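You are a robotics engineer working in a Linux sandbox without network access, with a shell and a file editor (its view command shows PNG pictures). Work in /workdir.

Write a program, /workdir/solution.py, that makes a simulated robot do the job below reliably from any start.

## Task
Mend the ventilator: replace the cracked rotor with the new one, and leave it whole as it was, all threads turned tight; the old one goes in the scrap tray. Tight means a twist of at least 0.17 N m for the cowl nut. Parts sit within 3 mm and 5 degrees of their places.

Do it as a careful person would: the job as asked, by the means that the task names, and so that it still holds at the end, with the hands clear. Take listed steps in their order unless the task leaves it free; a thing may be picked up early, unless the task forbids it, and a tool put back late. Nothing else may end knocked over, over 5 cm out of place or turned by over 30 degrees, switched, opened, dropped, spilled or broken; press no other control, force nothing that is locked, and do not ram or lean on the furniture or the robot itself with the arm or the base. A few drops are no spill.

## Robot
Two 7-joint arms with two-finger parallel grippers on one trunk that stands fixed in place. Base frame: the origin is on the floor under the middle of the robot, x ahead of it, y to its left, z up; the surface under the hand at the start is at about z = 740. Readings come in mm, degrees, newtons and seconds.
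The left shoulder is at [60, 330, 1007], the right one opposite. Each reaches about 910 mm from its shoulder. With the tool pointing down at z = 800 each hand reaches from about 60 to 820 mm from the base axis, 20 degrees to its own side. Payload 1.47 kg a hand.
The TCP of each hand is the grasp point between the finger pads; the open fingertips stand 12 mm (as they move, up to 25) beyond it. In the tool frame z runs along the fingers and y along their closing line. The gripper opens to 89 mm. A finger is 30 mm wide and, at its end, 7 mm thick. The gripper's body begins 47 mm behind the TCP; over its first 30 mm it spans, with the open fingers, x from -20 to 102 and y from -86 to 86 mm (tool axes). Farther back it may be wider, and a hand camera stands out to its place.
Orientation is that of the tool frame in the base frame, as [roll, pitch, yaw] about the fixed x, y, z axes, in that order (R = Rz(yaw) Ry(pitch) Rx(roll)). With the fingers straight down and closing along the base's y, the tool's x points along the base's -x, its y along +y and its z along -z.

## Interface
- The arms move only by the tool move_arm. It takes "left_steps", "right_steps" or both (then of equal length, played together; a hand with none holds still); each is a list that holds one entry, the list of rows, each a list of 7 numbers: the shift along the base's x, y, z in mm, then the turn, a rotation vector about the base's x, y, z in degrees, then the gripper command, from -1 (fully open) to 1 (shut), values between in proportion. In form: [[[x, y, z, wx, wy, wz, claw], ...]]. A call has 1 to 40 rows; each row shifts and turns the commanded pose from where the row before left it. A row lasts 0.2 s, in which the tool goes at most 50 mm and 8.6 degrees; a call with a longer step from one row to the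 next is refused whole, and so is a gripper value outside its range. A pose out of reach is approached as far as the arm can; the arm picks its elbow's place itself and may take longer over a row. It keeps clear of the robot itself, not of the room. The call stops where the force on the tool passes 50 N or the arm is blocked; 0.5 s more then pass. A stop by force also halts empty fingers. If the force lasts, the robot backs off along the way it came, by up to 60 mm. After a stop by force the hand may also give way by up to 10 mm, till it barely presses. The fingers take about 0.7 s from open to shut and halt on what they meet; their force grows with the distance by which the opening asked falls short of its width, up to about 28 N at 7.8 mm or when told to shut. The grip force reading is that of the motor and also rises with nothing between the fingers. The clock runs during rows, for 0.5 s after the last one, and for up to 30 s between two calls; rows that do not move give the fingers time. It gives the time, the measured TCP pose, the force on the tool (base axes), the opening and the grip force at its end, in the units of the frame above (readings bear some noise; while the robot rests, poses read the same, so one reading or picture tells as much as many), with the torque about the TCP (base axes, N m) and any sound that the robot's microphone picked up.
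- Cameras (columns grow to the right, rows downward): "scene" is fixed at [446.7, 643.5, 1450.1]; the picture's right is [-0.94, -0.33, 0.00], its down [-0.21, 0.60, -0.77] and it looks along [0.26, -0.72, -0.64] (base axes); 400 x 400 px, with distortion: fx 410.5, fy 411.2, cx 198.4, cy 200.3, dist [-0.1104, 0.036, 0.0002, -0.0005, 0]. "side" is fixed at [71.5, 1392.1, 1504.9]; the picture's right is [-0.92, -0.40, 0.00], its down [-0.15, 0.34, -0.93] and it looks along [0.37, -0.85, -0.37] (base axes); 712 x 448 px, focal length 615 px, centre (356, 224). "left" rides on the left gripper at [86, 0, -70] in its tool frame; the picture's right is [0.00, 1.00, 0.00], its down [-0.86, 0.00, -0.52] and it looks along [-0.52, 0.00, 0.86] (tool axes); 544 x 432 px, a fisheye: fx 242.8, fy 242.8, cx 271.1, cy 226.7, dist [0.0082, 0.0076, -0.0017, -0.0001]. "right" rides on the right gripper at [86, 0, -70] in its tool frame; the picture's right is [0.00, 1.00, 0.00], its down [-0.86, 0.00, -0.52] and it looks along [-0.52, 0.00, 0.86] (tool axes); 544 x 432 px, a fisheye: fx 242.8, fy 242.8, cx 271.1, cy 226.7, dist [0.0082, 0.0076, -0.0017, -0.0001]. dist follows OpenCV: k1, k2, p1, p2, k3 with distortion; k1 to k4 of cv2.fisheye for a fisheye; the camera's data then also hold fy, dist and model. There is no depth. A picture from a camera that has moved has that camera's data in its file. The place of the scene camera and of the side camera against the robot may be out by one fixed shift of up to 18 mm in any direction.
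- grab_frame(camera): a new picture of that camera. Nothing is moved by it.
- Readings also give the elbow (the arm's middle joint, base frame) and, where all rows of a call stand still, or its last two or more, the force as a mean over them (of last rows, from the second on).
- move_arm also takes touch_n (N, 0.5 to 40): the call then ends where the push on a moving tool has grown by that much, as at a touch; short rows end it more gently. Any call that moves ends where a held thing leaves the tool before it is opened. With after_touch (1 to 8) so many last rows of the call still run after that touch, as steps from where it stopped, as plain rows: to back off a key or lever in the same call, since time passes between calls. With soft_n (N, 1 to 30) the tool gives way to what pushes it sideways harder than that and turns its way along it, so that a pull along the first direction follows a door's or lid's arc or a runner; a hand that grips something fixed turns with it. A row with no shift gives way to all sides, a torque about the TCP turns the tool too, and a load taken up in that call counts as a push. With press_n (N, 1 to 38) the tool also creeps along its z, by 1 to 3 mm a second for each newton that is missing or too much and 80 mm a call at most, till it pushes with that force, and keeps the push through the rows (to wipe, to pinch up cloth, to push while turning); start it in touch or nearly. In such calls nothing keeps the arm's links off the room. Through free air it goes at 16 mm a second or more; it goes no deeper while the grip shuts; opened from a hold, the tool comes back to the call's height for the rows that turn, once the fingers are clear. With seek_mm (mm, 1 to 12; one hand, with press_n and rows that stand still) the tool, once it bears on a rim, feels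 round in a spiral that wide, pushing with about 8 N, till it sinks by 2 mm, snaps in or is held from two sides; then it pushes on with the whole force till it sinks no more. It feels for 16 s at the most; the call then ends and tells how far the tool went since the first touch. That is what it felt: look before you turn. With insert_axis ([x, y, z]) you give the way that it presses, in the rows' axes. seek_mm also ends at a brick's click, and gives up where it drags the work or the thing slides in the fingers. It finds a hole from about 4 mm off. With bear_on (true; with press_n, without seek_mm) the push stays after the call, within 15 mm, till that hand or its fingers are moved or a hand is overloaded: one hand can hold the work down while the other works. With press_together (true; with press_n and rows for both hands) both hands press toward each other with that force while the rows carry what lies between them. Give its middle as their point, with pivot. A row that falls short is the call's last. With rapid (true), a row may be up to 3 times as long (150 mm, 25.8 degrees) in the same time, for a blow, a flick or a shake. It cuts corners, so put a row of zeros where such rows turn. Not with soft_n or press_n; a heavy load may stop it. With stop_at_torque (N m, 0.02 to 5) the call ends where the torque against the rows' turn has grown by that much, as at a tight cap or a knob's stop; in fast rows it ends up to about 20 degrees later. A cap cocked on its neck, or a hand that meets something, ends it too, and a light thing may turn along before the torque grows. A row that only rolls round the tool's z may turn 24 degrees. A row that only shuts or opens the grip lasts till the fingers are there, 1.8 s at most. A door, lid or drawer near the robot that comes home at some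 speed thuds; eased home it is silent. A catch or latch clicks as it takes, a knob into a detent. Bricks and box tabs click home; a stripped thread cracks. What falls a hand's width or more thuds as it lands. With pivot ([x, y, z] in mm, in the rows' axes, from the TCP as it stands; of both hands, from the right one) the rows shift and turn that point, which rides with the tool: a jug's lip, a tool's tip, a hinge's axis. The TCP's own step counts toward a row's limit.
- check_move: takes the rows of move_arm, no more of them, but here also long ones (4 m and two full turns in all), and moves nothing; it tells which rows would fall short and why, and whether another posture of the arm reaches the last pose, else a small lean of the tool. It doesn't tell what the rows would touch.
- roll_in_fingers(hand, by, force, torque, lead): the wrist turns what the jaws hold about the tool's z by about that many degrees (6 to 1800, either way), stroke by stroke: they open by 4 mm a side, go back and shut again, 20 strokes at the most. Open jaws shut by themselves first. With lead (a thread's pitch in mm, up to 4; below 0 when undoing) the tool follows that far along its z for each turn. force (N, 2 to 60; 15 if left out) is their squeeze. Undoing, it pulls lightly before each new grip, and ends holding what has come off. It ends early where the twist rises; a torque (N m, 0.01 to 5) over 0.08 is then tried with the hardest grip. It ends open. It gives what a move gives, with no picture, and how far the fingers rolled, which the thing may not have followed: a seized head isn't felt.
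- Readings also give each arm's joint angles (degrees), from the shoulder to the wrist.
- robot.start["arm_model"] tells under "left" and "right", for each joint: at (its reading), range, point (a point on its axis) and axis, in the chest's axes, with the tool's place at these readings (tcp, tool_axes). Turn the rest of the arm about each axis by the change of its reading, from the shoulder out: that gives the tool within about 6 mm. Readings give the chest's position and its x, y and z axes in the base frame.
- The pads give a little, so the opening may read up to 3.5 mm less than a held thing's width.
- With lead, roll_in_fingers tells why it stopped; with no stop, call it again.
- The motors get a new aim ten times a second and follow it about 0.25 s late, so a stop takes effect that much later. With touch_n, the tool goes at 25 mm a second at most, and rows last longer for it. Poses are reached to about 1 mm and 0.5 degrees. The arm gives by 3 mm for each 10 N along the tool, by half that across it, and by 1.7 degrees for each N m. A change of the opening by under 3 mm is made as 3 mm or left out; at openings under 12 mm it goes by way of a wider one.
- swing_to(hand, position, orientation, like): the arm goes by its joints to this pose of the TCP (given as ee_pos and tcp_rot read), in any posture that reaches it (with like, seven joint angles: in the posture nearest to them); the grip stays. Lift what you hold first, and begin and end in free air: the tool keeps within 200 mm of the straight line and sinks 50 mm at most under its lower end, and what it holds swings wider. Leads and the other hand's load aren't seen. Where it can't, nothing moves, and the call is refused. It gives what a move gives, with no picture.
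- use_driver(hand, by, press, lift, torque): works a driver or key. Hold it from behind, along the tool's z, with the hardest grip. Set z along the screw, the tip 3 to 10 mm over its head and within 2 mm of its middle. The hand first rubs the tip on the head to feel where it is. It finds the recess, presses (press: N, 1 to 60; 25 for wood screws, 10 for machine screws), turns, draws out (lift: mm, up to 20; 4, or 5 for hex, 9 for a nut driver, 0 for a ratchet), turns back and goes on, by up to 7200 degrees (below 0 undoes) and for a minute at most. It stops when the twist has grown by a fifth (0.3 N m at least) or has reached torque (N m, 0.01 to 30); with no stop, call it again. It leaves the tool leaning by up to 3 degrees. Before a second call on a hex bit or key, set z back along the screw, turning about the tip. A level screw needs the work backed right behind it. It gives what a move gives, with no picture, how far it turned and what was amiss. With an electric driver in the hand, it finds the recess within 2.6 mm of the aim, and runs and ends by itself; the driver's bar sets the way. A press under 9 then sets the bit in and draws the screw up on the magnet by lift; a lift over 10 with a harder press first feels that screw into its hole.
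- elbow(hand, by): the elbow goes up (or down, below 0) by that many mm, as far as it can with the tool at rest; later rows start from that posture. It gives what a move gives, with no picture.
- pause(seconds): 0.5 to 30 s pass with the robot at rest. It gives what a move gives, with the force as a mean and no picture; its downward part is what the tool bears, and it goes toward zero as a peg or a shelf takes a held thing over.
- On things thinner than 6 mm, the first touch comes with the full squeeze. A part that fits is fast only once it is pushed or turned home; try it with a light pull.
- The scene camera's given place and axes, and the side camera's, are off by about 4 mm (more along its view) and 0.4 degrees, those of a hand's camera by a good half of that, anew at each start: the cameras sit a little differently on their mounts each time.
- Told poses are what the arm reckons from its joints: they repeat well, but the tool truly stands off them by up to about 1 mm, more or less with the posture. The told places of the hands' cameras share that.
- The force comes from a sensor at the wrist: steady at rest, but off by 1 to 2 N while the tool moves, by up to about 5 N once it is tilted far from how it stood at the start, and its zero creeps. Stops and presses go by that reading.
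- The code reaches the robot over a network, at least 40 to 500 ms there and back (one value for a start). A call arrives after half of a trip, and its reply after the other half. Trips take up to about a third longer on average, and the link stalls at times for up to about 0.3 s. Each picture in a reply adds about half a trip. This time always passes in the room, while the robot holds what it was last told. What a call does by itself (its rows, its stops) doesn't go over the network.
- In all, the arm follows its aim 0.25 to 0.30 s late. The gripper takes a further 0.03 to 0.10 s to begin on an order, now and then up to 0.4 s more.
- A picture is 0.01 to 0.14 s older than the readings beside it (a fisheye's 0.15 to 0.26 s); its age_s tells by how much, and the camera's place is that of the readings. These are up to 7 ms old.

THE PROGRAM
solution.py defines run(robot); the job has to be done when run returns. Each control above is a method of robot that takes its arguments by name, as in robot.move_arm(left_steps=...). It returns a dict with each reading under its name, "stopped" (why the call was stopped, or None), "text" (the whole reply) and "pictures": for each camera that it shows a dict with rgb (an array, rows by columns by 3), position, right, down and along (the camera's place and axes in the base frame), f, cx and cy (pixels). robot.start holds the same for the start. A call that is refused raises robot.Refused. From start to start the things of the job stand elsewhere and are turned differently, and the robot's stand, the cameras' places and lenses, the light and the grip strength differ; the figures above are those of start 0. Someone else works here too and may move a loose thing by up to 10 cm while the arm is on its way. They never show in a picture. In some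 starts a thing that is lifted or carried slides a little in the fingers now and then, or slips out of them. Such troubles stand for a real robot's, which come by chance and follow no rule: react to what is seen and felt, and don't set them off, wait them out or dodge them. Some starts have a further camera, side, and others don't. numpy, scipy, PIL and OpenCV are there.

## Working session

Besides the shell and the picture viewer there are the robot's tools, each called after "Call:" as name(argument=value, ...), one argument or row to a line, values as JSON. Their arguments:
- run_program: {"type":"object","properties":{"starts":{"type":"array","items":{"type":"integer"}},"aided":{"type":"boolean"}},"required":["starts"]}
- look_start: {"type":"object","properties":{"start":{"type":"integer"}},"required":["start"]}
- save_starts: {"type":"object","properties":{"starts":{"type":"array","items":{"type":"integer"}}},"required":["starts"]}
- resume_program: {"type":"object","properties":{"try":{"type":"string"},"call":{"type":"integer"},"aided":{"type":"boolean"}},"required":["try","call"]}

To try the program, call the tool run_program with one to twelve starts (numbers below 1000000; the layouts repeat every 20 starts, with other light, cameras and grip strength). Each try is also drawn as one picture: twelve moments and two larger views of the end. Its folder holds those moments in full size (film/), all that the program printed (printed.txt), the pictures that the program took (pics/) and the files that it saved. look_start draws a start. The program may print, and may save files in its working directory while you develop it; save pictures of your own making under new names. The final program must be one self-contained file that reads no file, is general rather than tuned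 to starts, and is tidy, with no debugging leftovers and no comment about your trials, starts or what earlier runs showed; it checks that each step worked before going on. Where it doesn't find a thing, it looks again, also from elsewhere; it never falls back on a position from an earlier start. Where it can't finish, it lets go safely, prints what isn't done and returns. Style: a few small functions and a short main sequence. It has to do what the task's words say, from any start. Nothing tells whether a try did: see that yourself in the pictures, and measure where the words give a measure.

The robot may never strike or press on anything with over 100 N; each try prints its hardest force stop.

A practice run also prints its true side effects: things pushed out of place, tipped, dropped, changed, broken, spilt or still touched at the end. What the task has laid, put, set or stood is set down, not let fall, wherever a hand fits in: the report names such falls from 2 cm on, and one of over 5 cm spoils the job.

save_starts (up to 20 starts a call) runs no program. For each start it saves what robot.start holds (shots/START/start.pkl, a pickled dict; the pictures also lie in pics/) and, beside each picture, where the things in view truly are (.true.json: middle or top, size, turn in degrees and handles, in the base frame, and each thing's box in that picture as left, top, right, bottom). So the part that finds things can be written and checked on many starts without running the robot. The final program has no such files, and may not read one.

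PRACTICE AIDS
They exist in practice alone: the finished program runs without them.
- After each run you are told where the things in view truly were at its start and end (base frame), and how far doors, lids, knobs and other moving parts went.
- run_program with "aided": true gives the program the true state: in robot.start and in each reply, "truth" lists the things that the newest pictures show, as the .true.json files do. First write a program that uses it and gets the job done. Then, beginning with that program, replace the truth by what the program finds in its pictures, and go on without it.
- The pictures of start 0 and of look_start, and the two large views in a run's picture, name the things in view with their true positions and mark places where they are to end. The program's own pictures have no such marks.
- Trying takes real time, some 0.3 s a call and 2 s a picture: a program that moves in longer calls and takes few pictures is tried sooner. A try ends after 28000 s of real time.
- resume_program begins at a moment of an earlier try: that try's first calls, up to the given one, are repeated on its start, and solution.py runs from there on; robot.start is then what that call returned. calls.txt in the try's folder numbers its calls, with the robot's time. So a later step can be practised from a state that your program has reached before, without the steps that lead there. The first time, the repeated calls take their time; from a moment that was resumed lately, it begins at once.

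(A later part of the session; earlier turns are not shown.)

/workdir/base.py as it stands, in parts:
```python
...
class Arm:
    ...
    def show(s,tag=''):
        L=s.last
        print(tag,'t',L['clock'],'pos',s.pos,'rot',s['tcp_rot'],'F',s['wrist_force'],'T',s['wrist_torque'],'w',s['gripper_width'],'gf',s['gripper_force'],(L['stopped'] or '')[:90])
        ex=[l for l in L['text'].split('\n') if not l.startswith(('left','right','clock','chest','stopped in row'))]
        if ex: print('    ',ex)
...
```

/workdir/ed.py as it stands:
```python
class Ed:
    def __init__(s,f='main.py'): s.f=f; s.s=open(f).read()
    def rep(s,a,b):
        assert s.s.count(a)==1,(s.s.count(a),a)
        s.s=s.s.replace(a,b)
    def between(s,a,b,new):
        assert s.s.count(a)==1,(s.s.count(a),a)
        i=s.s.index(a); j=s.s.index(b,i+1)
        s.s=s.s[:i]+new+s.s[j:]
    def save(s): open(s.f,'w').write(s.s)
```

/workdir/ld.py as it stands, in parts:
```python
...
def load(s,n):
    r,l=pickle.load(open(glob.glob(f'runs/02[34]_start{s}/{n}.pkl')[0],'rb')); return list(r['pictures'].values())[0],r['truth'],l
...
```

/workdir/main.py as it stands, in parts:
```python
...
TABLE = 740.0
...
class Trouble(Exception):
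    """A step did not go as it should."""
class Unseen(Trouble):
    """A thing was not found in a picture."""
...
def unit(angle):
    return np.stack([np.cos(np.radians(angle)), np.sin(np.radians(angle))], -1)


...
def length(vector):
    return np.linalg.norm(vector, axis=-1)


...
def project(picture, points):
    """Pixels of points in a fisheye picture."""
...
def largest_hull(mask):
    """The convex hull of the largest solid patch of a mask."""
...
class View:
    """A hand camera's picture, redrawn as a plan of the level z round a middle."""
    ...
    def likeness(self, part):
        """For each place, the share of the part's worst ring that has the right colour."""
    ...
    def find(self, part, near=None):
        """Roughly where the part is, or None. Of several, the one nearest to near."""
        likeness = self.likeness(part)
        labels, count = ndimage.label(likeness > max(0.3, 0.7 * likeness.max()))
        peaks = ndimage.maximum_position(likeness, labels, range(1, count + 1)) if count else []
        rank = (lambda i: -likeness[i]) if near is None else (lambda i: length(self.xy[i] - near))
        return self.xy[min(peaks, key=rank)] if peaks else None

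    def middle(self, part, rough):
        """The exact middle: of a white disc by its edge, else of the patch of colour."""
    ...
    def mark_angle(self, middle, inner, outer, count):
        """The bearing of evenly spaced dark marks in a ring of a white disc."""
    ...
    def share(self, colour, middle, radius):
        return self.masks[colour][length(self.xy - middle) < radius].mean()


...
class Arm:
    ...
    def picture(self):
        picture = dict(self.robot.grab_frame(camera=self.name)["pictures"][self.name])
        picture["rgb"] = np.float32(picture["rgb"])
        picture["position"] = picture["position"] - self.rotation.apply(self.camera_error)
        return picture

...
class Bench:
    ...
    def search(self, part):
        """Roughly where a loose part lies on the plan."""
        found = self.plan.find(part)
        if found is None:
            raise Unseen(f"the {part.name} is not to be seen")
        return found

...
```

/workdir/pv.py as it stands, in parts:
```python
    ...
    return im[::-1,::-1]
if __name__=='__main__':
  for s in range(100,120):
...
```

Call:
run_program(
  starts=[215,203,210,212,214,211,204,216],
  aided=true,
)

```text
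start 215: the program crashed; ended at 33 s after 18 calls; force stops 0; side effects: none; picture: runs/033_start215/film.png
truly, at the start (base frame, mm): vent base middle [558.0, 234.0, 771.0], turned -97.0 degrees; fly screen middle [558.0, 234.0, 768.0], turned -97.0 degrees; vent cowl middle [558.0, 234.0, 795.0], turned -97.0 degrees; rotor middle [739.0, 77.0, 751.0], turned 110.0 degrees; cowl nut middle [566.0, 298.0, 803.0], turned -97.0 degrees; cowl nut middle [550.0, 171.0, 803.0], turned -97.0 degrees; scrap top [658.0, -116.0, 744.0], turned 36.0 degrees; scrap tray middle [658.0, -116.0, 757.0], turned 36.0 degrees
truly, at the end (base frame, mm): vent base middle [558.0, 234.0, 771.0], turned -97.0 degrees; fly screen middle [558.0, 234.0, 768.0], turned -97.0 degrees; vent cowl middle [558.0, 234.0, 795.0], turned -97.0 degrees; rotor middle [739.0, 77.0, 751.0], turned 110.0 degrees; cowl nut middle [566.0, 298.0, 803.0], turned -97.0 degrees; cowl nut middle [550.0, 171.0, 803.0], turned -97.0 degrees; scrap top [658.0, -116.0, 744.0], turned 36.0 degrees
8 relayout: the cowl is not to be seen
10 relayout: the cowl is not to be seen
12 relayout: the cowl is not to be seen
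14 relayout: the cowl is not to be seen
16 relayout: the cowl is not to be seen
18 relayout: the cowl is not to be seen
Traceback (most recent call last):
  File "solution.py", line 1065, in run
    try: _run(r)
         ~~~~^^^
  File "solution.py", line 1080, in _run
    for f in ((_mv_vent,_mv_rotor) if _goal['g'][0]==(660,110) else (_mv_rotor,_mv_vent)): attempt(robot,bench,'relayout',f)
                                      ~~~~~^^^^^
KeyError: 'g'

start 203: the program ran to its end; ended at 1097 s after 611 calls; force stops 0; side effects: none; picture: runs/033_start203/film.png
truly, at the start (base frame, mm): vent base middle [460.0, 295.0, 771.0], turned -84.0 degrees; fly screen middle [460.0, 295.0, 768.0], turned -84.0 degrees; vent cowl middle [460.0, 295.0, 795.0], turned -84.0 degrees; rotor middle [431.0, 62.0, 751.0], turned -22.0 degrees; cowl nut middle [454.0, 358.0, 803.0], turned -84.0 degrees; cowl nut middle [467.0, 231.0, 803.0], turned -84.0 degrees; scrap top [607.0, 13.0, 744.0], turned 32.0 degrees; scrap tray middle [607.0, 13.0, 757.0], turned 32.0 degrees
truly, at the end (base frame, mm): vent base middle [411.0, 339.0, 771.0], turned -83.0 degrees; fly screen middle [412.0, 339.0, 768.0], turned -84.0 degrees; vent cowl middle [410.0, 338.0, 795.0], turned -84.0 degrees; rotor middle [410.0, 339.0, 777.0], turned -30.0 degrees; cowl nut middle [403.0, 402.0, 803.0], turned -97.0 degrees; cowl nut middle [418.0, 275.0, 803.0], turned -115.0 degrees; cracked rotor middle [607.0, 13.0, 755.0], turned -41.0 degrees; scrap top [607.0, 13.0, 744.0], turned 32.0 degrees
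relaid ((410, 340), (380, 120))

start 210: the program ran to its end; ended at 1356 s after 753 calls; force stops 0; side effects: none; picture: runs/033_start210/film.png
truly, at the start (base frame, mm): vent base middle [637.0, 180.0, 771.0], turned -11.0 degrees; fly screen middle [637.0, 180.0, 768.0], turned -11.0 degrees; vent cowl middle [637.0, 180.0, 795.0], turned -11.0 degrees; rotor middle [670.0, -20.0, 751.0], turned 118.0 degrees; cowl nut middle [574.0, 192.0, 803.0], turned -11.0 degrees; cowl nut middle [700.0, 168.0, 803.0], turned -11.0 degrees; scrap top [745.0, -210.0, 744.0], turned -90.0 degrees
truly, at the end (base frame, mm): vent base middle [556.0, -52.0, 771.0], turned -11.0 degrees; fly screen middle [557.0, -53.0, 768.0], turned -9.0 degrees; vent cowl middle [557.0, -52.0, 795.0], turned -11.0 degrees; rotor middle [555.0, -53.0, 777.0], turned 19.0 degrees; cowl nut middle [619.0, -64.0, 803.0], turned -170.0 degrees; cowl nut middle [494.0, -41.0, 803.0], turned -148.0 degrees; cracked rotor middle [746.0, -211.0, 755.0], turned 71.0 degrees; scrap top [745.0, -210.0, 744.0], turned -90.0 degrees
relaid ((560, -50), (520, 380))
141 take off the nuts: the nut runs stiffly
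469 put the cowl on: the fingers missed the cowl

start 212: the program ran to its end; ended at 1330 s after 716 calls; force stops 0; side effects: none; picture: runs/033_start212/film.png
truly, at the start (base frame, mm): vent base middle [707.0, 34.0, 771.0], turned -78.0 degrees; fly screen middle [707.0, 34.0, 768.0], turned -78.0 degrees; vent cowl middle [707.0, 34.0, 795.0], turned -78.0 degrees; rotor middle [559.0, -185.0, 751.0], turned 135.0 degrees; cowl nut middle [693.0, 97.0, 803.0], turned -78.0 degrees; cowl nut middle [720.0, -28.0, 803.0], turned -78.0 degrees; scrap top [712.0, -179.0, 744.0], turned -94.0 degrees; scrap tray middle [712.0, -179.0, 757.0], turned -94.0 degrees
truly, at the end (base frame, mm): vent base middle [770.0, 29.0, 771.0], turned -78.0 degrees; fly screen middle [770.0, 28.0, 768.0], turned -78.0 degrees; vent cowl middle [770.0, 30.0, 795.0], turned -78.0 degrees; rotor middle [771.0, 28.0, 777.0], turned 145.0 degrees; cowl nut middle [757.0, 92.0, 803.0], turned -71.0 degrees; cowl nut middle [784.0, -33.0, 803.0], turned -92.0 degrees; cracked rotor middle [712.0, -178.0, 755.0], turned -63.0 degrees; scrap top [712.0, -179.0, 744.0], turned -94.0 degrees
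25 relayout: the fingers missed the new rotor
relaid ((770, 30), (520, -320))

start 214: the program ran to its end; ended at 1297 s after 694 calls; force stops 0; side effects: none; picture: runs/033_start214/film.png
truly, at the start (base frame, mm): vent base middle [578.0, 146.0, 771.0], turned -30.0 degrees; fly screen middle [578.0, 146.0, 768.0], turned -30.0 degrees; vent cowl middle [578.0, 146.0, 795.0], turned -30.0 degrees; rotor middle [437.0, -138.0, 751.0], turned -127.0 degrees; cowl nut middle [523.0, 178.0, 803.0], turned -30.0 degrees; cowl nut middle [633.0, 113.0, 803.0], turned -30.0 degrees; scrap top [595.0, -260.0, 744.0], turned -90.0 degrees; scrap tray middle [595.0, -260.0, 757.0], turned -90.0 degrees
truly, at the end (base frame, mm): vent base middle [471.0, -21.0, 771.0], turned -31.0 degrees; fly screen middle [470.0, -20.0, 768.0], turned -31.0 degrees; vent cowl middle [471.0, -21.0, 795.0], turned -32.0 degrees; rotor middle [470.0, -20.0, 777.0], turned -70.0 degrees; cowl nut middle [525.0, -54.0, 803.0], turned -29.0 degrees; cowl nut middle [416.0, 12.0, 803.0], turned -33.0 degrees; cracked rotor middle [600.0, -261.0, 755.0], turned -66.0 degrees; scrap top [595.0, -260.0, 744.0], turned -90.0 degrees; scrap tray middle [595.0, -260.0, 757.0], turned -90.0 degrees
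relaid ((470, -20), (380, -280))
347 press the new rotor on: the fingers missed the new rotor

start 211: the program ran to its end; ended at 411 s after 183 calls; force stops 0; side effects: none; picture: runs/033_start211/film.png
truly, at the start (base frame, mm): vent base middle [442.0, 226.0, 771.0], turned -103.0 degrees; fly screen middle [442.0, 226.0, 768.0], turned -103.0 degrees; vent cowl middle [442.0, 226.0, 795.0], turned -103.0 degrees; rotor middle [614.0, 121.0, 751.0], turned -78.0 degrees; cowl nut middle [456.0, 289.0, 803.0], turned -103.0 degrees; cowl nut middle [428.0, 164.0, 803.0], turned -103.0 degrees; scrap top [595.0, -60.0, 744.0], turned -90.0 degrees; scrap tray middle [595.0, -60.0, 757.0], turned -90.0 degrees
truly, at the end (base frame, mm): vent base middle [619.0, 371.0, 771.0], turned -54.0 degrees; fly screen middle [619.0, 371.0, 768.0], turned -54.0 degrees; vent cowl middle [619.0, 371.0, 795.0], turned -54.0 degrees; rotor middle [700.0, 130.0, 751.0], turned -78.0 degrees; cowl nut middle [582.0, 422.0, 803.0], turned -54.0 degrees; cowl nut middle [657.0, 319.0, 803.0], turned -54.0 degrees; scrap top [595.0, -60.0, 744.0], turned -90.0 degrees
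relaid ((620, 370), (700, 130))
77 take off the nuts: the helping hand did not find the ventilator
95 take off the nuts: the helping hand did not find the ventilator
113 take off the nuts: the helping hand did not find the ventilator
131 take off the nuts: the helping hand did not find the ventilator
150 take off the nuts: the helping hand did not find the ventilator
168 take off the nuts: the helping hand did not find the ventilator
Not done: take off the nuts; take off the cowl; pull the cracked rotor; put the cracked rotor in the scrap tray; press the new rotor on; put the cowl on; screw the nuts on tight; put the ventilator back as it stood

start 204: the program ran to its end; ended at 1613 s after 989 calls; force stops 0; side effects: none; picture: runs/033_start204/film.png
truly, at the start (base frame, mm): vent base middle [539.0, 174.0, 771.0], turned -115.0 degrees; fly screen middle [539.0, 174.0, 768.0], turned -115.0 degrees; vent cowl middle [539.0, 174.0, 795.0], turned -115.0 degrees; rotor middle [394.0, -21.0, 751.0], turned -78.0 degrees; cowl nut middle [565.0, 233.0, 803.0], turned -115.0 degrees; cowl nut middle [512.0, 116.0, 803.0], turned -115.0 degrees; scrap top [595.0, -160.0, 744.0], turned -90.0 degrees; scrap tray middle [595.0, -160.0, 757.0], turned -90.0 degrees
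truly, at the end (base frame, mm): vent base middle [418.0, 39.0, 771.0], turned -114.0 degrees; fly screen middle [418.0, 38.0, 768.0], turned -117.0 degrees; vent cowl middle [418.0, 39.0, 795.0], turned -115.0 degrees; rotor middle [419.0, 40.0, 777.0], turned -117.0 degrees; cowl nut middle [445.0, 97.0, 803.0], turned -121.0 degrees; cowl nut middle [392.0, -20.0, 803.0], turned -149.0 degrees; cracked rotor middle [597.0, -159.0, 755.0], turned -52.0 degrees; scrap top [595.0, -160.0, 744.0], turned -90.0 degrees
relaid ((420, 40), (380, -200))
475 put the cowl on: the cowl lay askew

start 216: the program ran to its end; ended at 1190 s after 636 calls; force stops 0; side effects: none; picture: runs/033_start216/film.png
truly, at the start (base frame, mm): vent base middle [526.0, 158.0, 771.0], turned -60.0 degrees; fly screen middle [526.0, 158.0, 768.0], turned -60.0 degrees; vent cowl middle [526.0, 158.0, 795.0], turned -60.0 degrees; rotor middle [414.0, -102.0, 751.0], turned -147.0 degrees; cowl nut middle [494.0, 214.0, 803.0], turned -60.0 degrees; cowl nut middle [559.0, 103.0, 803.0], turned -60.0 degrees; scrap top [565.0, -95.0, 744.0], turned -93.0 degrees; scrap tray middle [565.0, -95.0, 757.0], turned -93.0 degrees
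truly, at the end (base frame, mm): vent base middle [659.0, 111.0, 771.0], turned -60.0 degrees; fly screen middle [658.0, 111.0, 768.0], turned -60.0 degrees; vent cowl middle [658.0, 111.0, 795.0], turned -60.0 degrees; rotor middle [659.0, 112.0, 777.0], turned -133.0 degrees; cowl nut middle [626.0, 167.0, 803.0], turned -53.0 degrees; cowl nut middle [691.0, 56.0, 803.0], turned -57.0 degrees; cracked rotor middle [565.0, -94.0, 755.0], turned -58.0 degrees; scrap top [565.0, -95.0, 744.0], turned -93.0 degrees
relaid ((660, 110), (470, 90))
312 press the new rotor on: the fingers missed the new rotor
```

```bash
cd /workdir && python3 svshow.py 033s215/g0008 033s215/g0010 033s215/g0012
```

```text
033s215/g0008 [[566.0, 298.0, 803.0], [550.0, 171.0, 803.0]]
033s215/g0010 [[566.0, 298.0, 803.0], [550.0, 171.0, 803.0]]
   [542.5 132.5] 0.33
033s215/g0012 [[566.0, 298.0, 803.0], [550.0, 171.0, 803.0]]
   [562.5 357.5] 0.32
```

View /workdir/dev/_v.png

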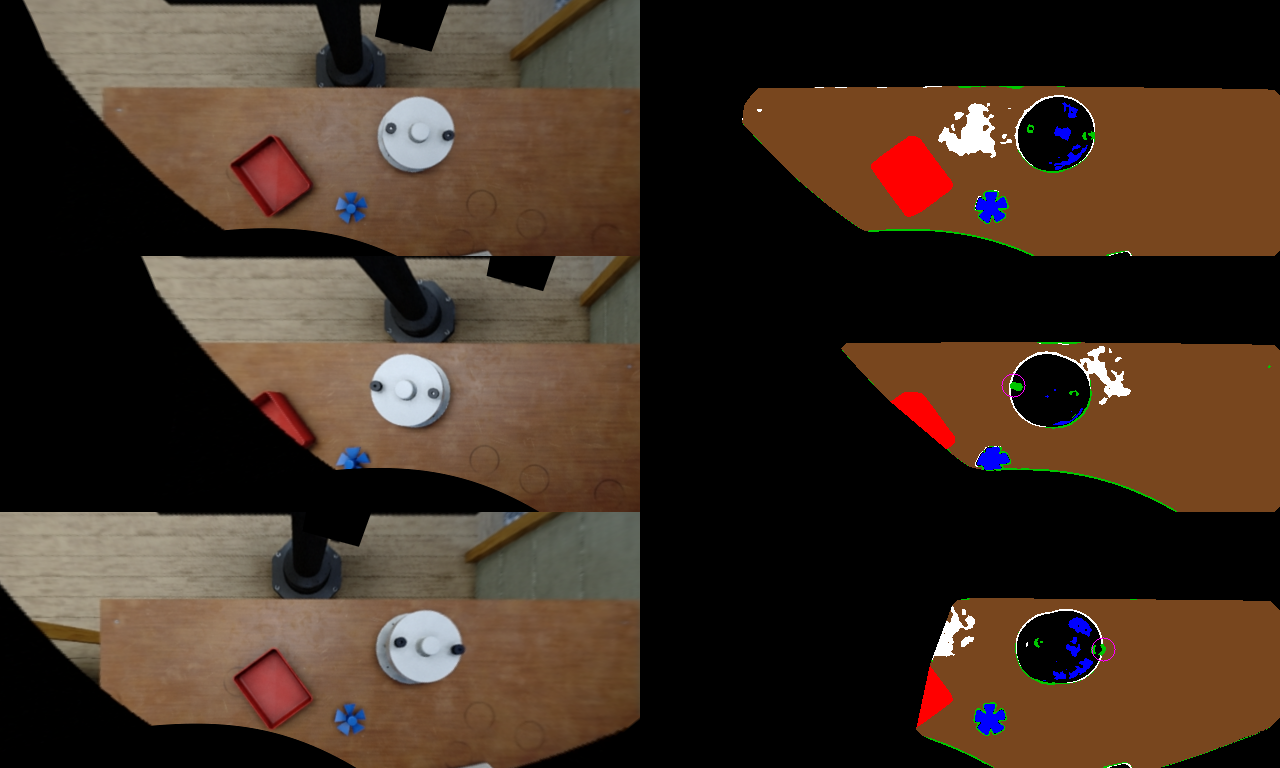

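```bash
cd /workdir && ls shots | wc -l; ls shots | sort -n | tr '\n' ' '; ls shots/$(ls shots | head -1) shots/$(ls shots | head -1)/pics; ls *.py | tr '\n' ' '; python3 - <<'EOF'
import pickle,numpy as np,cv2
import main as M
r=pickle.load(open('runs/033_start215/g0008.pkl','rb')); p=dict(r['pictures']['left']); p['rgb']=np.float32(p['rgb']); p['position']=np.array(p['position'])
v=M.View(p,(540,0),750,half=(320,800),cell=2.5)
red,green,blue=np.moveaxis(cv2.GaussianBlur(v.rgb,(0,0),1)+3,-1,0)
warm,yellow=np.log(red/green),np.log(green/blue); woody=(warm>0.18)&(warm<0.8)&(yellow>0.2)&(red>35)
light=green/np.median(green[woody]); tint=(warm+yellow)/np.median((warm+yellow)[woody]); pale=(abs(tint)<0.35)&(light>1.5)
print('\npale',pale.sum(),'of them on the floor',(pale&(v.xy[...,0]<430)).sum(),'cast',np.median(tint[pale]))
for n,xy in dict(cowl=(520,234),floor=(350,-200),wood=(600,500),sheen=(560,0)).items():
    m=M.length(v.xy-xy)<15; print(n,v.rgb[m].mean(0).round(),'tint %.2f light %.2f'%(tint[m].mean(),light[m].mean()))
EOF
```

```text
20
0 1 2 3 4 5 6 7 8 9 10 11 12 13 14 15 16 17 18 19 shots/0:
pics
start.pkl

shots/0/pics:
000_left.json
000_left.png
000_left.true.json
000_right.json
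000_right.png
000_right.true.json
000_scene.json
000_scene.png
000_scene.true.json
000_side.json
000_side.png
000_side.true.json
base.py cl.py cr.py ed.py ev.py exp_insert.py geo.py kick.py ld.py main.py mont.py nutshare.py nutstat.py probes.py pv.py rel.py rel2.py scr.py slides.py solution.py svshow.py t.py tr.py tw.py visreg.py 
pale 25899 of them on the floor 20739 cast 0.2774403
cowl [182. 194. 204.] tint -0.15 light 2.51
floor [137. 129. 111.] tint 0.29 light 1.68
wood [104.  71.  48.] tint 1.04 light 0.95
sheen [137. 113.  97.] tint 0.47 light 1.48
```

```bash
cd /workdir && cat > lightstat.py <<'EOF'
import pickle,glob,numpy as np,cv2
import main as M
M.sort_colours=lambda r:{}
rows={}
for d in sorted(glob.glob('runs/02[5-9]*')+glob.glob('runs/03*')):
    s=int(d.split('start')[1])
    if s in rows: continue
    out=[]
    for f in sorted(glob.glob(d+'/g*.pkl'))[:40]:
        r=pickle.load(open(f,'rb'))
        if 'left' not in r['pictures']: continue
        c=[t for t in r.get('truth',[]) if t['name']=='vent cowl']
        if not c: continue
        p=dict(r['pictures']['left']); p['rgb']=np.float32(p['rgb']); p['position']=np.array(p['position'])
        c=np.array(c[0]['centre']); v=M.View(p,c[:2],c[2],half=(200,300),cell=2.5); rgb=v.rgb+3
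        red,green,blue=np.moveaxis(rgb,-1,0); w,y=np.log(red/green),np.log(green/blue); woody=(w>0.18)&(w<0.8)&(y>0.2)&(red>35)
        m=(M.length(v.xy-c[:2])<50)
        if green[m].min()<10 or np.median(green[m])<np.median(green[woody]): continue
        out.append([p['position'][2]>1150,np.median((w+y)[m]),np.median((w+y)[woody]),np.median(green[m]),np.median(green[woody])])
    if out: rows[s]=np.array(out)
A=np.array([[s,*o[0,1:],o[:,1].std(),(o[:,2]-o[:,1]).std(),(o[:,3]/o[:,4]).min()] for s,o in rows.items()])
np.set_printoptions(suppress=True,precision=2,linewidth=200)
print(len(A))
for n,x in dict(s_cowl=A[:,1],s_wood=A[:,2],diff=A[:,2]-A[:,1],g_cowl=A[:,3],g_wood=A[:,4],light=A[:,3]/A[:,4],sd_cowl=A[:,5],sd_diff=A[:,6],minlight=A[:,7]).items(): print(n,np.percentile(x,[0,5,25,50,75,95,100]),A[np.argsort(x)[[0,1,-2,-1]],0])
print(np.corrcoef([A[:,1],A[:,2],np.log(A[:,3]/A[:,4])]))
EOF
python3 lightstat.py
```

```text
62
s_cowl [-0.12 -0.04  0.01  0.05  0.09  0.15  0.21] [215. 143. 150. 141.]
s_wood [0.6  0.67 0.77 0.84 0.94 1.08 1.16] [168. 215. 125. 165.]
diff [0.63 0.67 0.75 0.8  0.87 0.93 1.03] [168. 171. 165. 125.]
g_cowl [173.29 181.02 190.28 196.34 219.71 233.71 253.03] [184. 145. 168. 121.]
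g_wood [ 74.08  77.98  84.75  91.67 101.26 115.91 125.5 ] [184. 147. 152. 168.]
light [1.83 1.97 2.11 2.19 2.31 2.38 2.44] [152. 185. 215. 147.]
sd_cowl [0.   0.   0.   0.   0.   0.01 0.01] [188. 121. 165. 123.]
sd_diff [0.02 0.03 0.06 0.07 0.09 0.11 0.14] [123. 132. 181. 185.]
minlight [1.66 1.89 2.03 2.16 2.21 2.29 2.33] [185. 145. 190. 158.]
[[ 1.    0.77 -0.06]
 [ 0.77  1.    0.4 ]
 [-0.06  0.4   1.  ]]
```

Call:
save_starts(
  starts=[1000,1001,1002,1003,1004,1005,1006,1007,1008,1009,1010,1011,1012,1013,1014,1015,1016,1017,1018,1019],
)

```text
shots/1000: start.pkl, pics/000_scene.true.json, pics/000_right.true.json, pics/000_left.true.json, pics/000_side.true.json
shots/1001: start.pkl, pics/000_scene.true.json, pics/000_right.true.json, pics/000_left.true.json, pics/000_side.true.json
shots/1002: start.pkl, pics/000_scene.true.json, pics/000_right.true.json, pics/000_left.true.json, pics/000_side.true.json
shots/1003: start.pkl, pics/000_scene.true.json, pics/000_right.true.json, pics/000_left.true.json, pics/000_side.true.json
shots/1004: start.pkl, pics/000_scene.true.json, pics/000_right.true.json, pics/000_left.true.json, pics/000_side.true.json
shots/1005: start.pkl, pics/000_scene.true.json, pics/000_right.true.json, pics/000_left.true.json, pics/000_side.true.json
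shots/1006: start.pkl, pics/000_scene.true.json, pics/000_right.true.json, pics/000_left.true.json, pics/000_side.true.json
shots/1007: start.pkl, pics/000_scene.true.json, pics/000_right.true.json, pics/000_left.true.json, pics/000_side.true.json
shots/1008: start.pkl, pics/000_scene.true.json, pics/000_right.true.json, pics/000_left.true.json, pics/000_side.true.json
shots/1009: start.pkl, pics/000_scene.true.json, pics/000_right.true.json, pics/000_left.true.json, pics/000_side.true.json
shots/1010: start.pkl, pics/000_scene.true.json, pics/000_right.true.json, pics/000_left.true.json, pics/000_side.true.json
shots/1011: start.pkl, pics/000_scene.true.json, pics/000_right.true.json, pics/000_left.true.json, pics/000_side.true.json
shots/1012: start.pkl, pics/000_scene.true.json, pics/000_right.true.json, pics/000_left.true.json, pics/000_side.true.json
shots/1013: start.pkl, pics/000_scene.true.json, pics/000_right.true.json, pics/000_left.true.json, pics/000_side.true.json
shots/1014: start.pkl, pics/000_scene.true.json, pics/000_right.true.json, pics/000_left.true.json, pics/000_side.true.json
shots/1015: start.pkl, pics/000_scene.true.json, pics/000_right.true.json, pics/000_left.true.json, pics/000_side.true.json
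shots/1016: start.pkl, pics/000_scene.true.json, pics/000_right.true.json, pics/000_left.true.json, pics/000_side.true.json
shots/1017: start.pkl, pics/000_scene.true.json, pics/000_right.true.json, pics/000_left.true.json, pics/000_side.true.json
shots/1018: start.pkl, pics/000_scene.true.json, pics/000_right.true.json, pics/000_left.true.json, pics/000_side.true.json
shots/1019: start.pkl, pics/000_scene.true.json, pics/000_right.true.json, pics/000_left.true.json, pics/000_side.true.json
```

```bash
cd /workdir && cat > wbstat.py <<'EOF'
import pickle,glob,numpy as np,cv2
from multiprocessing import Pool
import main as M
M.sort_colours=lambda r:{}
def est(rgb,q):
    b=cv2.GaussianBlur(rgb,(0,0),2); m=b.min(2); w=np.median(b[m>=np.percentile(m,q)],0)+3
    return np.log(w[0]/w[2]),w[1]
def one(f):
    r=pickle.load(open(f,'rb')); n=list(r['pictures'])[0]
    if n not in('left','right'): return None
    p=dict(r['pictures'][n]); p['rgb']=np.float32(p['rgb']); p['position']=np.array(p['position'])
    c=[t for t in r.get('truth',[]) if t['name']=='vent cowl']; b=[t for t in r.get('truth',[]) if t['name']=='vent base']; sc=g=np.nan
    if c and b:
        c=np.array(c[0]['centre']); b=np.array(b[0]['centre'])
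        if n=='left' or M.length(c[:2]-b[:2])<10: v=M.View(p,c[:2],c[2],half=(100,100),cell=2.5); px=v.rgb[M.length(v.xy-c[:2])<50]+3
        else: v=M.View(p,b[:2],746,half=(100,100),cell=2.5); d=M.length(v.xy-b[:2]); px=v.rgb[(d>68)&(d<84)]+3
        w=np.median(px,0)
        if w.min()>120: sc,g=np.log(w[0]/w[2]),w[1]
    red,green,blue=np.moveaxis(p['rgb']+3,-1,0); wm,y=np.log(red/green),np.log(green/blue); wood=np.median(green[(wm>0.18)&(wm<0.8)&(y>0.2)&(red>35)])
    return f,n,sc,g,wood,*est(p['rgb'],99),*est(p['rgb'],99.5)
fs=sorted(glob.glob('runs/02[5-9]*/g*.pkl')+glob.glob('runs/03*/g*.pkl'))
with Pool(2) as P: R=[r for r in P.map(one,fs,chunksize=20) if r]
key=lambda r:(r[0].split('/')[1].split('start')[1],r[1])
ref={}
for r in R: ref.setdefault(key(r),[]).append(r[2])
ref={k:np.nanmedian(v) if np.isfinite(v).any() else np.nan for k,v in ref.items()}
np.set_printoptions(suppress=True,precision=2,linewidth=200)
for cam in('left','right'):
  for i in(5,7):
    X=[r for r in R if r[1]==cam and np.isfinite(ref[key(r)])]
    e=np.array([r[i]-ref[key(r)] for r in X]); print(cam,i,len(e),np.percentile(e,[0,1,10,50,90,99,100]),[X[j][0][5:] for j in np.argsort(-e)[:3]])
    print('   white/wood',np.percentile([r[i+1]/r[4] for r in X],[0,1,10,50,90,99,100]),'cowl/white',np.nanpercentile([r[3]/r[i+1] for r in X],[0,1,10,50,90,99,100]))
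EOF
export OMP_NUM_THREADS=1 OPENBLAS_NUM_THREADS=1; time python3 wbstat.py
```

```text
left 5 3508 [-0.08 -0.06 -0.02 -0.    0.01  0.04  0.09] ['033_start203/g0235.pkl', '027_start143/g0195.pkl', '028_start163/g0189.pkl']
   white/wood [1.67 1.95 2.16 2.48 2.76 2.99 3.26] cowl/white [0.62 0.84 0.88 0.92 0.97 1.   1.1 ]
left 7 3508 [-0.08 -0.07 -0.03 -0.01  0.01  0.04  0.09] ['033_start210/g0398.pkl', '033_start203/g0235.pkl', '027_start143/g0195.pkl']
   white/wood [1.77 1.99 2.19 2.51 2.78 3.01 3.31] cowl/white [0.61 0.82 0.87 0.91 0.96 0.98 1.01]
right 5 178 [-0.07 -0.06 -0.04 -0.01  0.02  0.08  0.3 ] ['033_start214/g0021.pkl', '025_start121/g0297.pkl', '025_start121/g0268.pkl']
   white/wood [1.36 1.47 1.77 2.31 2.52 2.58 2.6 ] cowl/white [0.77 0.77 0.87 0.92 1.   1.05 1.06]
right 7 178 [-0.04 -0.04 -0.03 -0.01  0.02  0.04  0.22] ['033_start214/g0021.pkl', '025_start121/g0297.pkl', '025_start121/g0263.pkl']
   white/wood [1.42 1.49 1.88 2.33 2.53 2.59 2.61] cowl/white [0.76 0.77 0.85 0.91 0.98 0.99 0.99]
real	1m10.385s
user	1m44.862s
sys	0m16.030s
```

```bash
cd /workdir && cp main.py dev/main_v5.py && python3 - <<'EOF'
from ed import Ed
e=Ed()
e.between('def sort_colours(','def largest_hull','''def white_balanced(rgb):
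    """Scale the channels so that the picture's palest patch comes out a light grey."""
    smooth = cv2.GaussianBlur(np.float32(rgb), (0, 0), 2)
    paleness = smooth.min(2)
    return rgb * (220 / np.median(smooth[paleness >= np.percentile(paleness, 99.5)], 0))


def sort_colours(rgb):
    """Masks of the job's colours, judged against the wood so that the light drops out."""
    red, green, blue = np.moveaxis(cv2.GaussianBlur(rgb, (0, 0), 1) + 3, -1, 0)
    warm, yellow = np.log(red / green), np.log(green / blue)
    woody = (warm > 0.18) & (warm < 0.8) & (yellow > 0.2) & (red > 35)
    if woody.mean() < 0.02:
        raise Unseen("the table is not in view")
    level = np.median(green[woody])
    light, cold = green / level, (blue - red) / level
    hue = warm - 0.55 * yellow
    hue -= np.median(hue[woody])
    tint = (warm + yellow) / np.median((warm + yellow)[woody])
    grey = abs(tint) < 0.3
    masks = {"white": grey & (light > 1.1),
             "dark": (grey | (abs(cold) < 0.22)) & (light < 1.35) & (green > 4),
             "tan": (hue < -0.14) & (tint > 0.4) & (light > 0.7),
             "blue": (cold > 0.3) & ~grey,
             "red": hue > 0.45}
    masks["wood"] = ~np.any(list(masks.values()), 0) & (tint > 0.3) & (light > 0.2)
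    masks["table"] = masks["wood"] & (hue > -0.05)
    return masks


''')
e.rep('''    if not outlines:
        raise Trouble(''','''    if not outlines:
        raise Unseen(''')
e.rep('picture["rgb"] = np.float32(picture["rgb"])','picture["rgb"] = white_balanced(picture["rgb"])')
e.rep('''# ---------------------------------------------------------------- one arm
''','''def plan_table(picture, fingertips):
    """The whole table, leaving out the shut fingers and what is dark but too large for a nut."""
    column, row = map(int, project(picture, fingertips))
    picture["rgb"][row - 27:, column - 32:column + 32] = 0
    plan = View(picture, (540, 0), TABLE + 10, half=(320, 800), cell=2.5)
    table = largest_hull(plan.masks["table"])
    patches = ndimage.label(ndimage.binary_opening(plan.masks["dark"]))[0]
    plan.masks["dark"] = np.bincount(patches.ravel())[patches] * plan.cell ** 2 < 2000
    plan.masks = {colour: mask & table for colour, mask in plan.masks.items()}
    return plan


# ---------------------------------------------------------------- one arm
''')
e.between('''        """Make a plan of the table from high above, leaving''','        arm, (x, y) = self.hand','''        """Make a plan of the table from high above."""
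''')
e.between('''        picture = arm.picture()
        column''','    def search(','''        self.plan = plan_table(arm.picture(), arm.place)
        self.bare = ndimage.median_filter(self.plan.masks["wood"], 5)

''')
e.save()
EOF
cat > huestat.py <<'EOF'
import pickle,glob,numpy as np,cv2
import main as M
EDGE={0: 440, 1: 387, 2: 337, 3: 290, 4: 287, 5: 290, 6: 385, 7: 237, 8: 292, 9: 385, 10: 435, 11: 287, 12: 435, 13: 290, 14: 292, 15: 435, 16: 340, 17: 345, 18: 287, 19: 387}
seen=set(); R=[]
for d in sorted(glob.glob('runs/02[5-9]*')+glob.glob('runs/03*')):
    s=int(d.split('start')[1])
    if s in seen: continue
    seen.add(s)
    r=pickle.load(open(sorted(glob.glob(d+'/g*.pkl'))[0],'rb')); p=dict(r['pictures']['left']); p['rgb']=M.white_balanced(p['rgb']); p['position']=np.array(p['position'])
    v=M.View(p,(540,0),750,half=(320,800),cell=2.5)
    red,green,blue=np.moveaxis(cv2.GaussianBlur(v.rgb,(0,0),1)+3,-1,0); w,y=np.log(red/green),np.log(green/blue); woody=(w>0.18)&(w<0.8)&(y>0.2)&(red>35)
    h=w-0.55*y; h0=np.median(h[woody]); t=(w+y)/np.median((w+y)[woody]); a=w/np.maximum(w+y,.05); a0=np.median(a[woody])
    X,Y=v.xy[...,0],v.xy[...,1]; tab=v.masks['wood']&(X>EDGE[s%20]+15)&(X<740)&(abs(Y)<450); fl=(X<EDGE[s%20]-15)&(v.masks['wood']|v.masks['tan'])&(abs(Y)<450)
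    P=lambda x,m,q:np.percentile(x[m],q) if m.sum()>200 else np.nan
    R.append([s,h0,a0,P(h-h0,tab,1),P(h-h0,fl,50),P(h-h0,fl,99),P(a-a0,tab,1),P(a-a0,fl,50),P(a-a0,fl,99),P(t,tab,1),P(t,fl,50),P(t,fl,99)])
R=np.array(R); np.set_printoptions(suppress=True,precision=3,linewidth=200)
for n,x in zip('h0 a0 htab1 hfl50 hfl99 atab1 afl50 afl99 ttab1 tfl50 tfl99'.split(),R.T[1:]): print(n,np.nanpercentile(x,[0,5,50,95,100]))
EOF
python3 huestat.py
```

```text
h0 [0.09  0.093 0.13  0.154 0.183]
a0 [0.416 0.419 0.458 0.484 0.506]
htab1 [-0.058 -0.055 -0.043 -0.033 -0.029]
hfl50 [-0.157 -0.137 -0.115 -0.093 -0.091]
hfl99 [-0.13  -0.115 -0.09  -0.062 -0.045]
atab1 [-0.058 -0.051 -0.039 -0.03  -0.022]
afl50 [-0.121 -0.096 -0.076 -0.06  -0.057]
afl99 [-0.087 -0.062 -0.041 -0.016  0.008]
ttab1 [0.398 0.463 0.568 0.624 0.652]
tfl50 [0.387 0.398 0.439 0.538 0.567]
tfl99 [0.464 0.486 0.613 0.913 2.337]
```

```bash
cd /workdir && python3 - <<'EOF'
from ed import Ed
e=Ed()
e.rep('''def largest_hull(mask):
    """The convex hull of the largest solid patch of a mask."""
    solid = np.uint8(ndimage.binary_opening(mask, iterations=5))
''','''def table_top(mask):
    """The convex hull of the largest solid patch of a plan's mask, from its near edge on."""
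    solid = np.uint8(ndimage.binary_opening(mask, iterations=5))
    widths = solid.sum(1)
    solid[:np.argmax(widths > widths.max() / 2)] = 0
''')
e.rep('largest_hull(plan','table_top(plan')
e.rep('(hue > -0.05)','(hue > -0.065)')
e.save()
EOF
cat > visreg.py <<'EOF'
"""regression of the vision on saved pictures: python3 visreg.py [aug strength] [every nth]"""
import sys,glob,pickle,numpy as np,cv2,zlib
from multiprocessing import Pool
import main as M
AUG=float(sys.argv[1]) if len(sys.argv)>1 and __name__=='__main__' else 0
EDGE={0: 440, 1: 387, 2: 337, 3: 290, 4: 287, 5: 290, 6: 385, 7: 237, 8: 292, 9: 385, 10: 435, 11: 287, 12: 435, 13: 290, 14: 292, 15: 435, 16: 340, 17: 345, 18: 287, 19: 387}
def augment(rgb,seed,a):
    if not a: return rgb
    g=np.random.default_rng(seed); x=np.float32(rgb)/255
    x=x**np.exp(g.uniform(-.15,.15)*a)*np.exp(g.uniform(-.08,.08,3)*a+g.uniform(-.3,.12)*a)
    m=x.mean(2,keepdims=True); x=m+(x-m)*np.exp(g.uniform(-.12,.12)*a)
    x=cv2.GaussianBlur(x,(0,0),0.01+g.uniform(0,.8)*a)+g.normal(0,g.uniform(0,.015)*a,x.shape)
    return np.uint8(np.clip(x*255+.5,0,255))
def load(f,a=0):
    r=pickle.load(open(f,'rb')); name=list(r['pictures'])[0]; p=dict(r['pictures'][name])
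    if name not in('left','right') or not r.get('truth'): return None,None,None
    p['rgb']=M.white_balanced(augment(p['rgb'],zlib.crc32(f.encode()),a)); pos=p['position']=np.array(p['position'])
    A=np.array([p['right'],p['down'],p['along']]); Tm=np.array([[0,1,0],[-.857,0,-.515],[-.515,0,.857]])
    return r,p,pos+A.T@(Tm@(M.FINGERTIPS-M.CAMERA))
def one(f):
    try: return _one(f)
    except M.Trouble as t: return [('-trouble',1,f)]
def _one(f):
    r,p,tips=load(f,AUG); out=[]
    if r is None: return out
    pos=p['position']; T=lambda n:[np.array(t.get('centre') or t['top'],float) for t in r['truth'] if t['name']==n and t.get('tilt',0)<10]
    nuts=T('cowl nut'); b=T('vent base'); c=T('vent cowl')
    things=[(M.NUT,'nut',[n for n in nuts if 740<n[2]<750]),(M.NEW_ROTOR,'new',[n for n in T('rotor') if n[2]<753]),(M.OLD_ROTOR,'old',[n for n in T('cracked rotor') if n[2]<753]),
      (M.SCRAPPED,'scrapped',[n for n in T('cracked rotor') if 753<n[2]<760]),(M.TRAY,'tray',T('scrap') if not [n for n in T('cracked rotor') if 753<n[2]<760] else []),(M.COWL,'cowl',c)]
    if pos[2]>1150:
        v=M.plan_table(p,tips); s=int(f.split('start')[1].split('/')[0])
        out.append(('-edge overshoot',EDGE[s%20]-v.xy[v.masks['wood']][:,0].min(),f))
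        out.append(('-edge undershoot',v.xy[np.any(list(v.masks.values()),0)&(abs(v.xy[...,1]-400)<20)][:,0].min()-EDGE[s%20],f))
        if abs(pos[1]-120)>10: return out
        for part,n,xs in things:
            L=v.likeness(part); far=np.ones(L.shape,bool)
            for x in xs:
                d=M.length(v.xy-x[:2]); far&=d>part.radius+30
                if (d<15).any(): out.append(('survey '+n,L[d<max(15,part.radius/2)].max(),f))
            if n=='nut' and b and c and M.length(b[0][:2]-c[0][:2])>10: far&=M.length(v.xy-b[0][:2])>100
            if xs or n in('scrapped','nut'): out.append(('-survey false '+n,L[far].max(),f))
        return out
    for part,n,xs in things:
        for x in xs:
            if M.length(x[:2]-pos[:2])<(110 if n=='nut' else 40) and pos[2]<1065:
                z=740+part.face+(36 if x[2]>780 else 0)
                v=M.View(p,pos[:2],z); L=v.likeness(part); d=M.length(v.xy-x[:2]); out.append(('close '+n,L[d<20].max(),f))
                if L[d<20].max()>0.3 and M.length(x[:2]-pos[:2])<15: out.append(('-err '+n,M.length(v.middle(part,v.find(part,x[:2]))-x[:2]),f))
    if b and M.length(b[0][:2]-pos[:2])<15:
        B=b[0]; on=any(M.length(np.array(t['centre'][:2])-B[:2])<20 for t in r['truth'] if t['name']=='vent cowl')
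        v=M.View(p,pos[:2],M.FLANGE_TOP); out.append(('-base when cowl on' if on else 'base',v.likeness(M.BASE).max(),f))
        if on:
            v=M.View(p,pos[:2],M.COWL_SEAT+20); m=v.middle(M.COWL,B[:2]); a=v.mark_angle(m,60,72,2)
            for e in (1,-1):
                s=m+e*64*M.unit(a); has=any(M.length(np.array(t['centre'][:2])-s)<15 for t in r['truth'] if t['name']=='cowl nut')
                out.append(('nut on stud' if has else '-bare stud',v.share('dark',s,13),f))
        else:
            for col,n in(('tan','cracked rotor'),('blue','rotor')):
                has=any(M.length(np.array(t['centre'][:2])-B[:2])<30 for t in r['truth'] if t['name']==n)
                out.append((col+' on base' if has else '-no '+col+' on base',v.share(col,B[:2],35),f))
    return out
if __name__=='__main__':
    fs=sorted(f for f in glob.glob('runs/02[5-9]*/g*.pkl')+glob.glob('runs/0[3-9]*/g*.pkl') if '/030_' not in f)[::int(sys.argv[2]) if len(sys.argv)>2 else 1]
    with Pool(2) as P: res=sum(P.map(one,fs,chunksize=20),[])
    for k in sorted({r[0] for r in res},key=lambda k:k.strip('-').split()[::-1]):
        x=sorted([r for r in res if r[0]==k],key=lambda r:r[1]*(-1 if k[0]=='-' else 1)); u={}
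        for r in x: u.setdefault(r[2].split('/')[1][-3:],r)
        print(k,len(x),'med %.2f |'%np.median([r[1] for r in x]),' '.join('%.2f(%s)'%(r[1],r[2][5:-4].replace('_start','s')) for r in list(u.values())[:2]))
EOF
export OMP_NUM_THREADS=1 OPENBLAS_NUM_THREADS=1; time python3 visreg.py
```

```text
base 718 med 0.89 | 0.79(028s156/g0234) 0.80(032s192/g0342)
blue on base 304 med 0.78 | 0.42(032s192/g0342) 0.46(032s197/g0428)
-no blue on base 414 med 0.00 | 0.01(028s163/g0233) 0.00(028s154/g0238)
tan on base 162 med 0.72 | 0.63(031s185/g0189) 0.68(027s145/g0205)
-no tan on base 556 med 0.00 | 0.00(025s120/g0265) 0.00(025s121/g0265)
close cowl 1725 med 0.84 | 0.70(031s185/g0342) 0.73(032s195/g0589)
-err cowl 1705 med 2.32 | 5.81(027s147/g0038) 4.76(028s160/g0611)
-survey false cowl 620 med 0.17 | 0.38(027s147/g0380) 0.38(026s127/g0078)
survey cowl 620 med 0.98 | 0.43(033s212/g0074) 0.70(033s203/g0071)
close new 83 med 0.75 | 0.73(027s142/g0253) 0.73(033s214/g0358)
-err new 83 med 2.39 | 6.21(027s147/g0252) 5.49(028s155/g0292)
-survey false new 375 med 0.00 | 0.03(027s140/g0252) 0.03(028s156/g0242)
survey new 375 med 0.82 | 0.75(031s191/g0247) 0.76(027s151/g0025)
close nut 163 med 0.99 | 0.69(033s203/g0381) 0.69(028s163/g0324)
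-err nut 98 med 2.34 | 4.56(027s147/g0456) 3.95(028s160/g0403)
-survey false nut 622 med 0.24 | 0.55(032s196/g0533) 0.46(033s203/g0581)
survey nut 739 med 0.81 | 0.58(029s148/g0429) 0.63(027s149/g0245)
close old 42 med 0.71 | 0.66(027s142/g0230) 0.69(028s150/g0250)
-err old 42 med 2.16 | 5.63(027s145/g0254) 5.21(033s214/g0317)
-survey false old 35 med 0.01 | 0.03(031s188/g0250) 0.03(028s165/g0251)
survey old 35 med 0.75 | 0.64(027s142/g0223) 0.65(027s150/g0239)
-base when cowl on 1652 med 0.06 | 0.10(032s195/g0703) 0.10(031s185/g0573)
-edge overshoot 643 med -2.50 | 5.00(028s157/g0008) 5.00(033s216/g0008)
close scrapped 36 med 0.61 | 0.06(027s145/g0268) 0.38(027s142/g0244)
-err scrapped 35 med 2.40 | 5.35(033s214/g0333) 5.16(027s150/g0262)
-survey false scrapped 622 med 0.00 | 0.10(033s204/g0296) 0.05(027s144/g0214)
survey scrapped 320 med 0.45 | 0.22(027s150/g0334) 0.27(031s190/g0365)
-bare stud 932 med 0.02 | 0.12(031s185/g0173) 0.09(027s145/g0492)
nut on stud 2372 med 0.90 | 0.60(027s145/g0156) 0.73(032s196/g0650)
close tray 86 med 0.95 | 0.71(031s185/g0246) 0.79(027s145/g0252)
-err tray 72 med 2.26 | 5.35(027s147/g0209) 5.20(033s214/g0315)
-survey false tray 302 med 0.10 | 0.17(033s214/g0008) 0.17(033s204/g0248)
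survey tray 302 med 1.00 | 0.41(028s160/g0237) 0.46(031s180/g0008)
-edge undershoot 643 med 2.50 | 8.00(026s127/g0008) 8.00(026s131/g0008)
real	3m46.222s
user	6m49.931s
sys	0m29.446s
```

```bash
cd /workdir && cat > show.py <<'EOF'
"""python3 show.py thing aug run/gNNNN ..."""
import sys,numpy as np,cv2
import main as M, visreg as V
ims=[]
for a in sys.argv[3:]:
    d,n=a.split('/'); r,p,tips=V.load(f"runs/{d.replace('s','_start')}/{n}.pkl",float(sys.argv[2]))
    t=[t for t in r['truth'] if t['name']==sys.argv[1]][0]; c=np.array(t.get('centre') or t['top'])[:2]
    v=M.plan_table(p,tips) if p['position'][2]>1150 else M.View(p,p['position'][:2],750)
    im=np.clip(v.rgb,0,255).astype(np.uint8); m=np.zeros_like(im)
    for k,col in dict(white=(255,255,255),dark=(0,200,0),tan=(200,200,0),blue=(0,0,255),red=(255,0,0),wood=(120,70,30)).items(): m[v.masks[k]]=col
    g=np.float32((c+np.stack(np.meshgrid(*[np.arange(-125,125)]*2,indexing='ij'),-1)-v.xy[0,0])/v.cell)
    ims.append(np.vstack([cv2.remap(x,g[...,1],g[...,0],cv2.INTER_NEAREST) for x in(im,m)]))
cv2.imwrite('dev/_v.png',np.hstack(ims)[...,::-1])
EOF
python3 show.py scrap 0 027s145/g0268 027s142/g0244 027s150/g0334 031s190/g0365 028s160/g0237 031s180/g0008
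```

```text
(no output)
```

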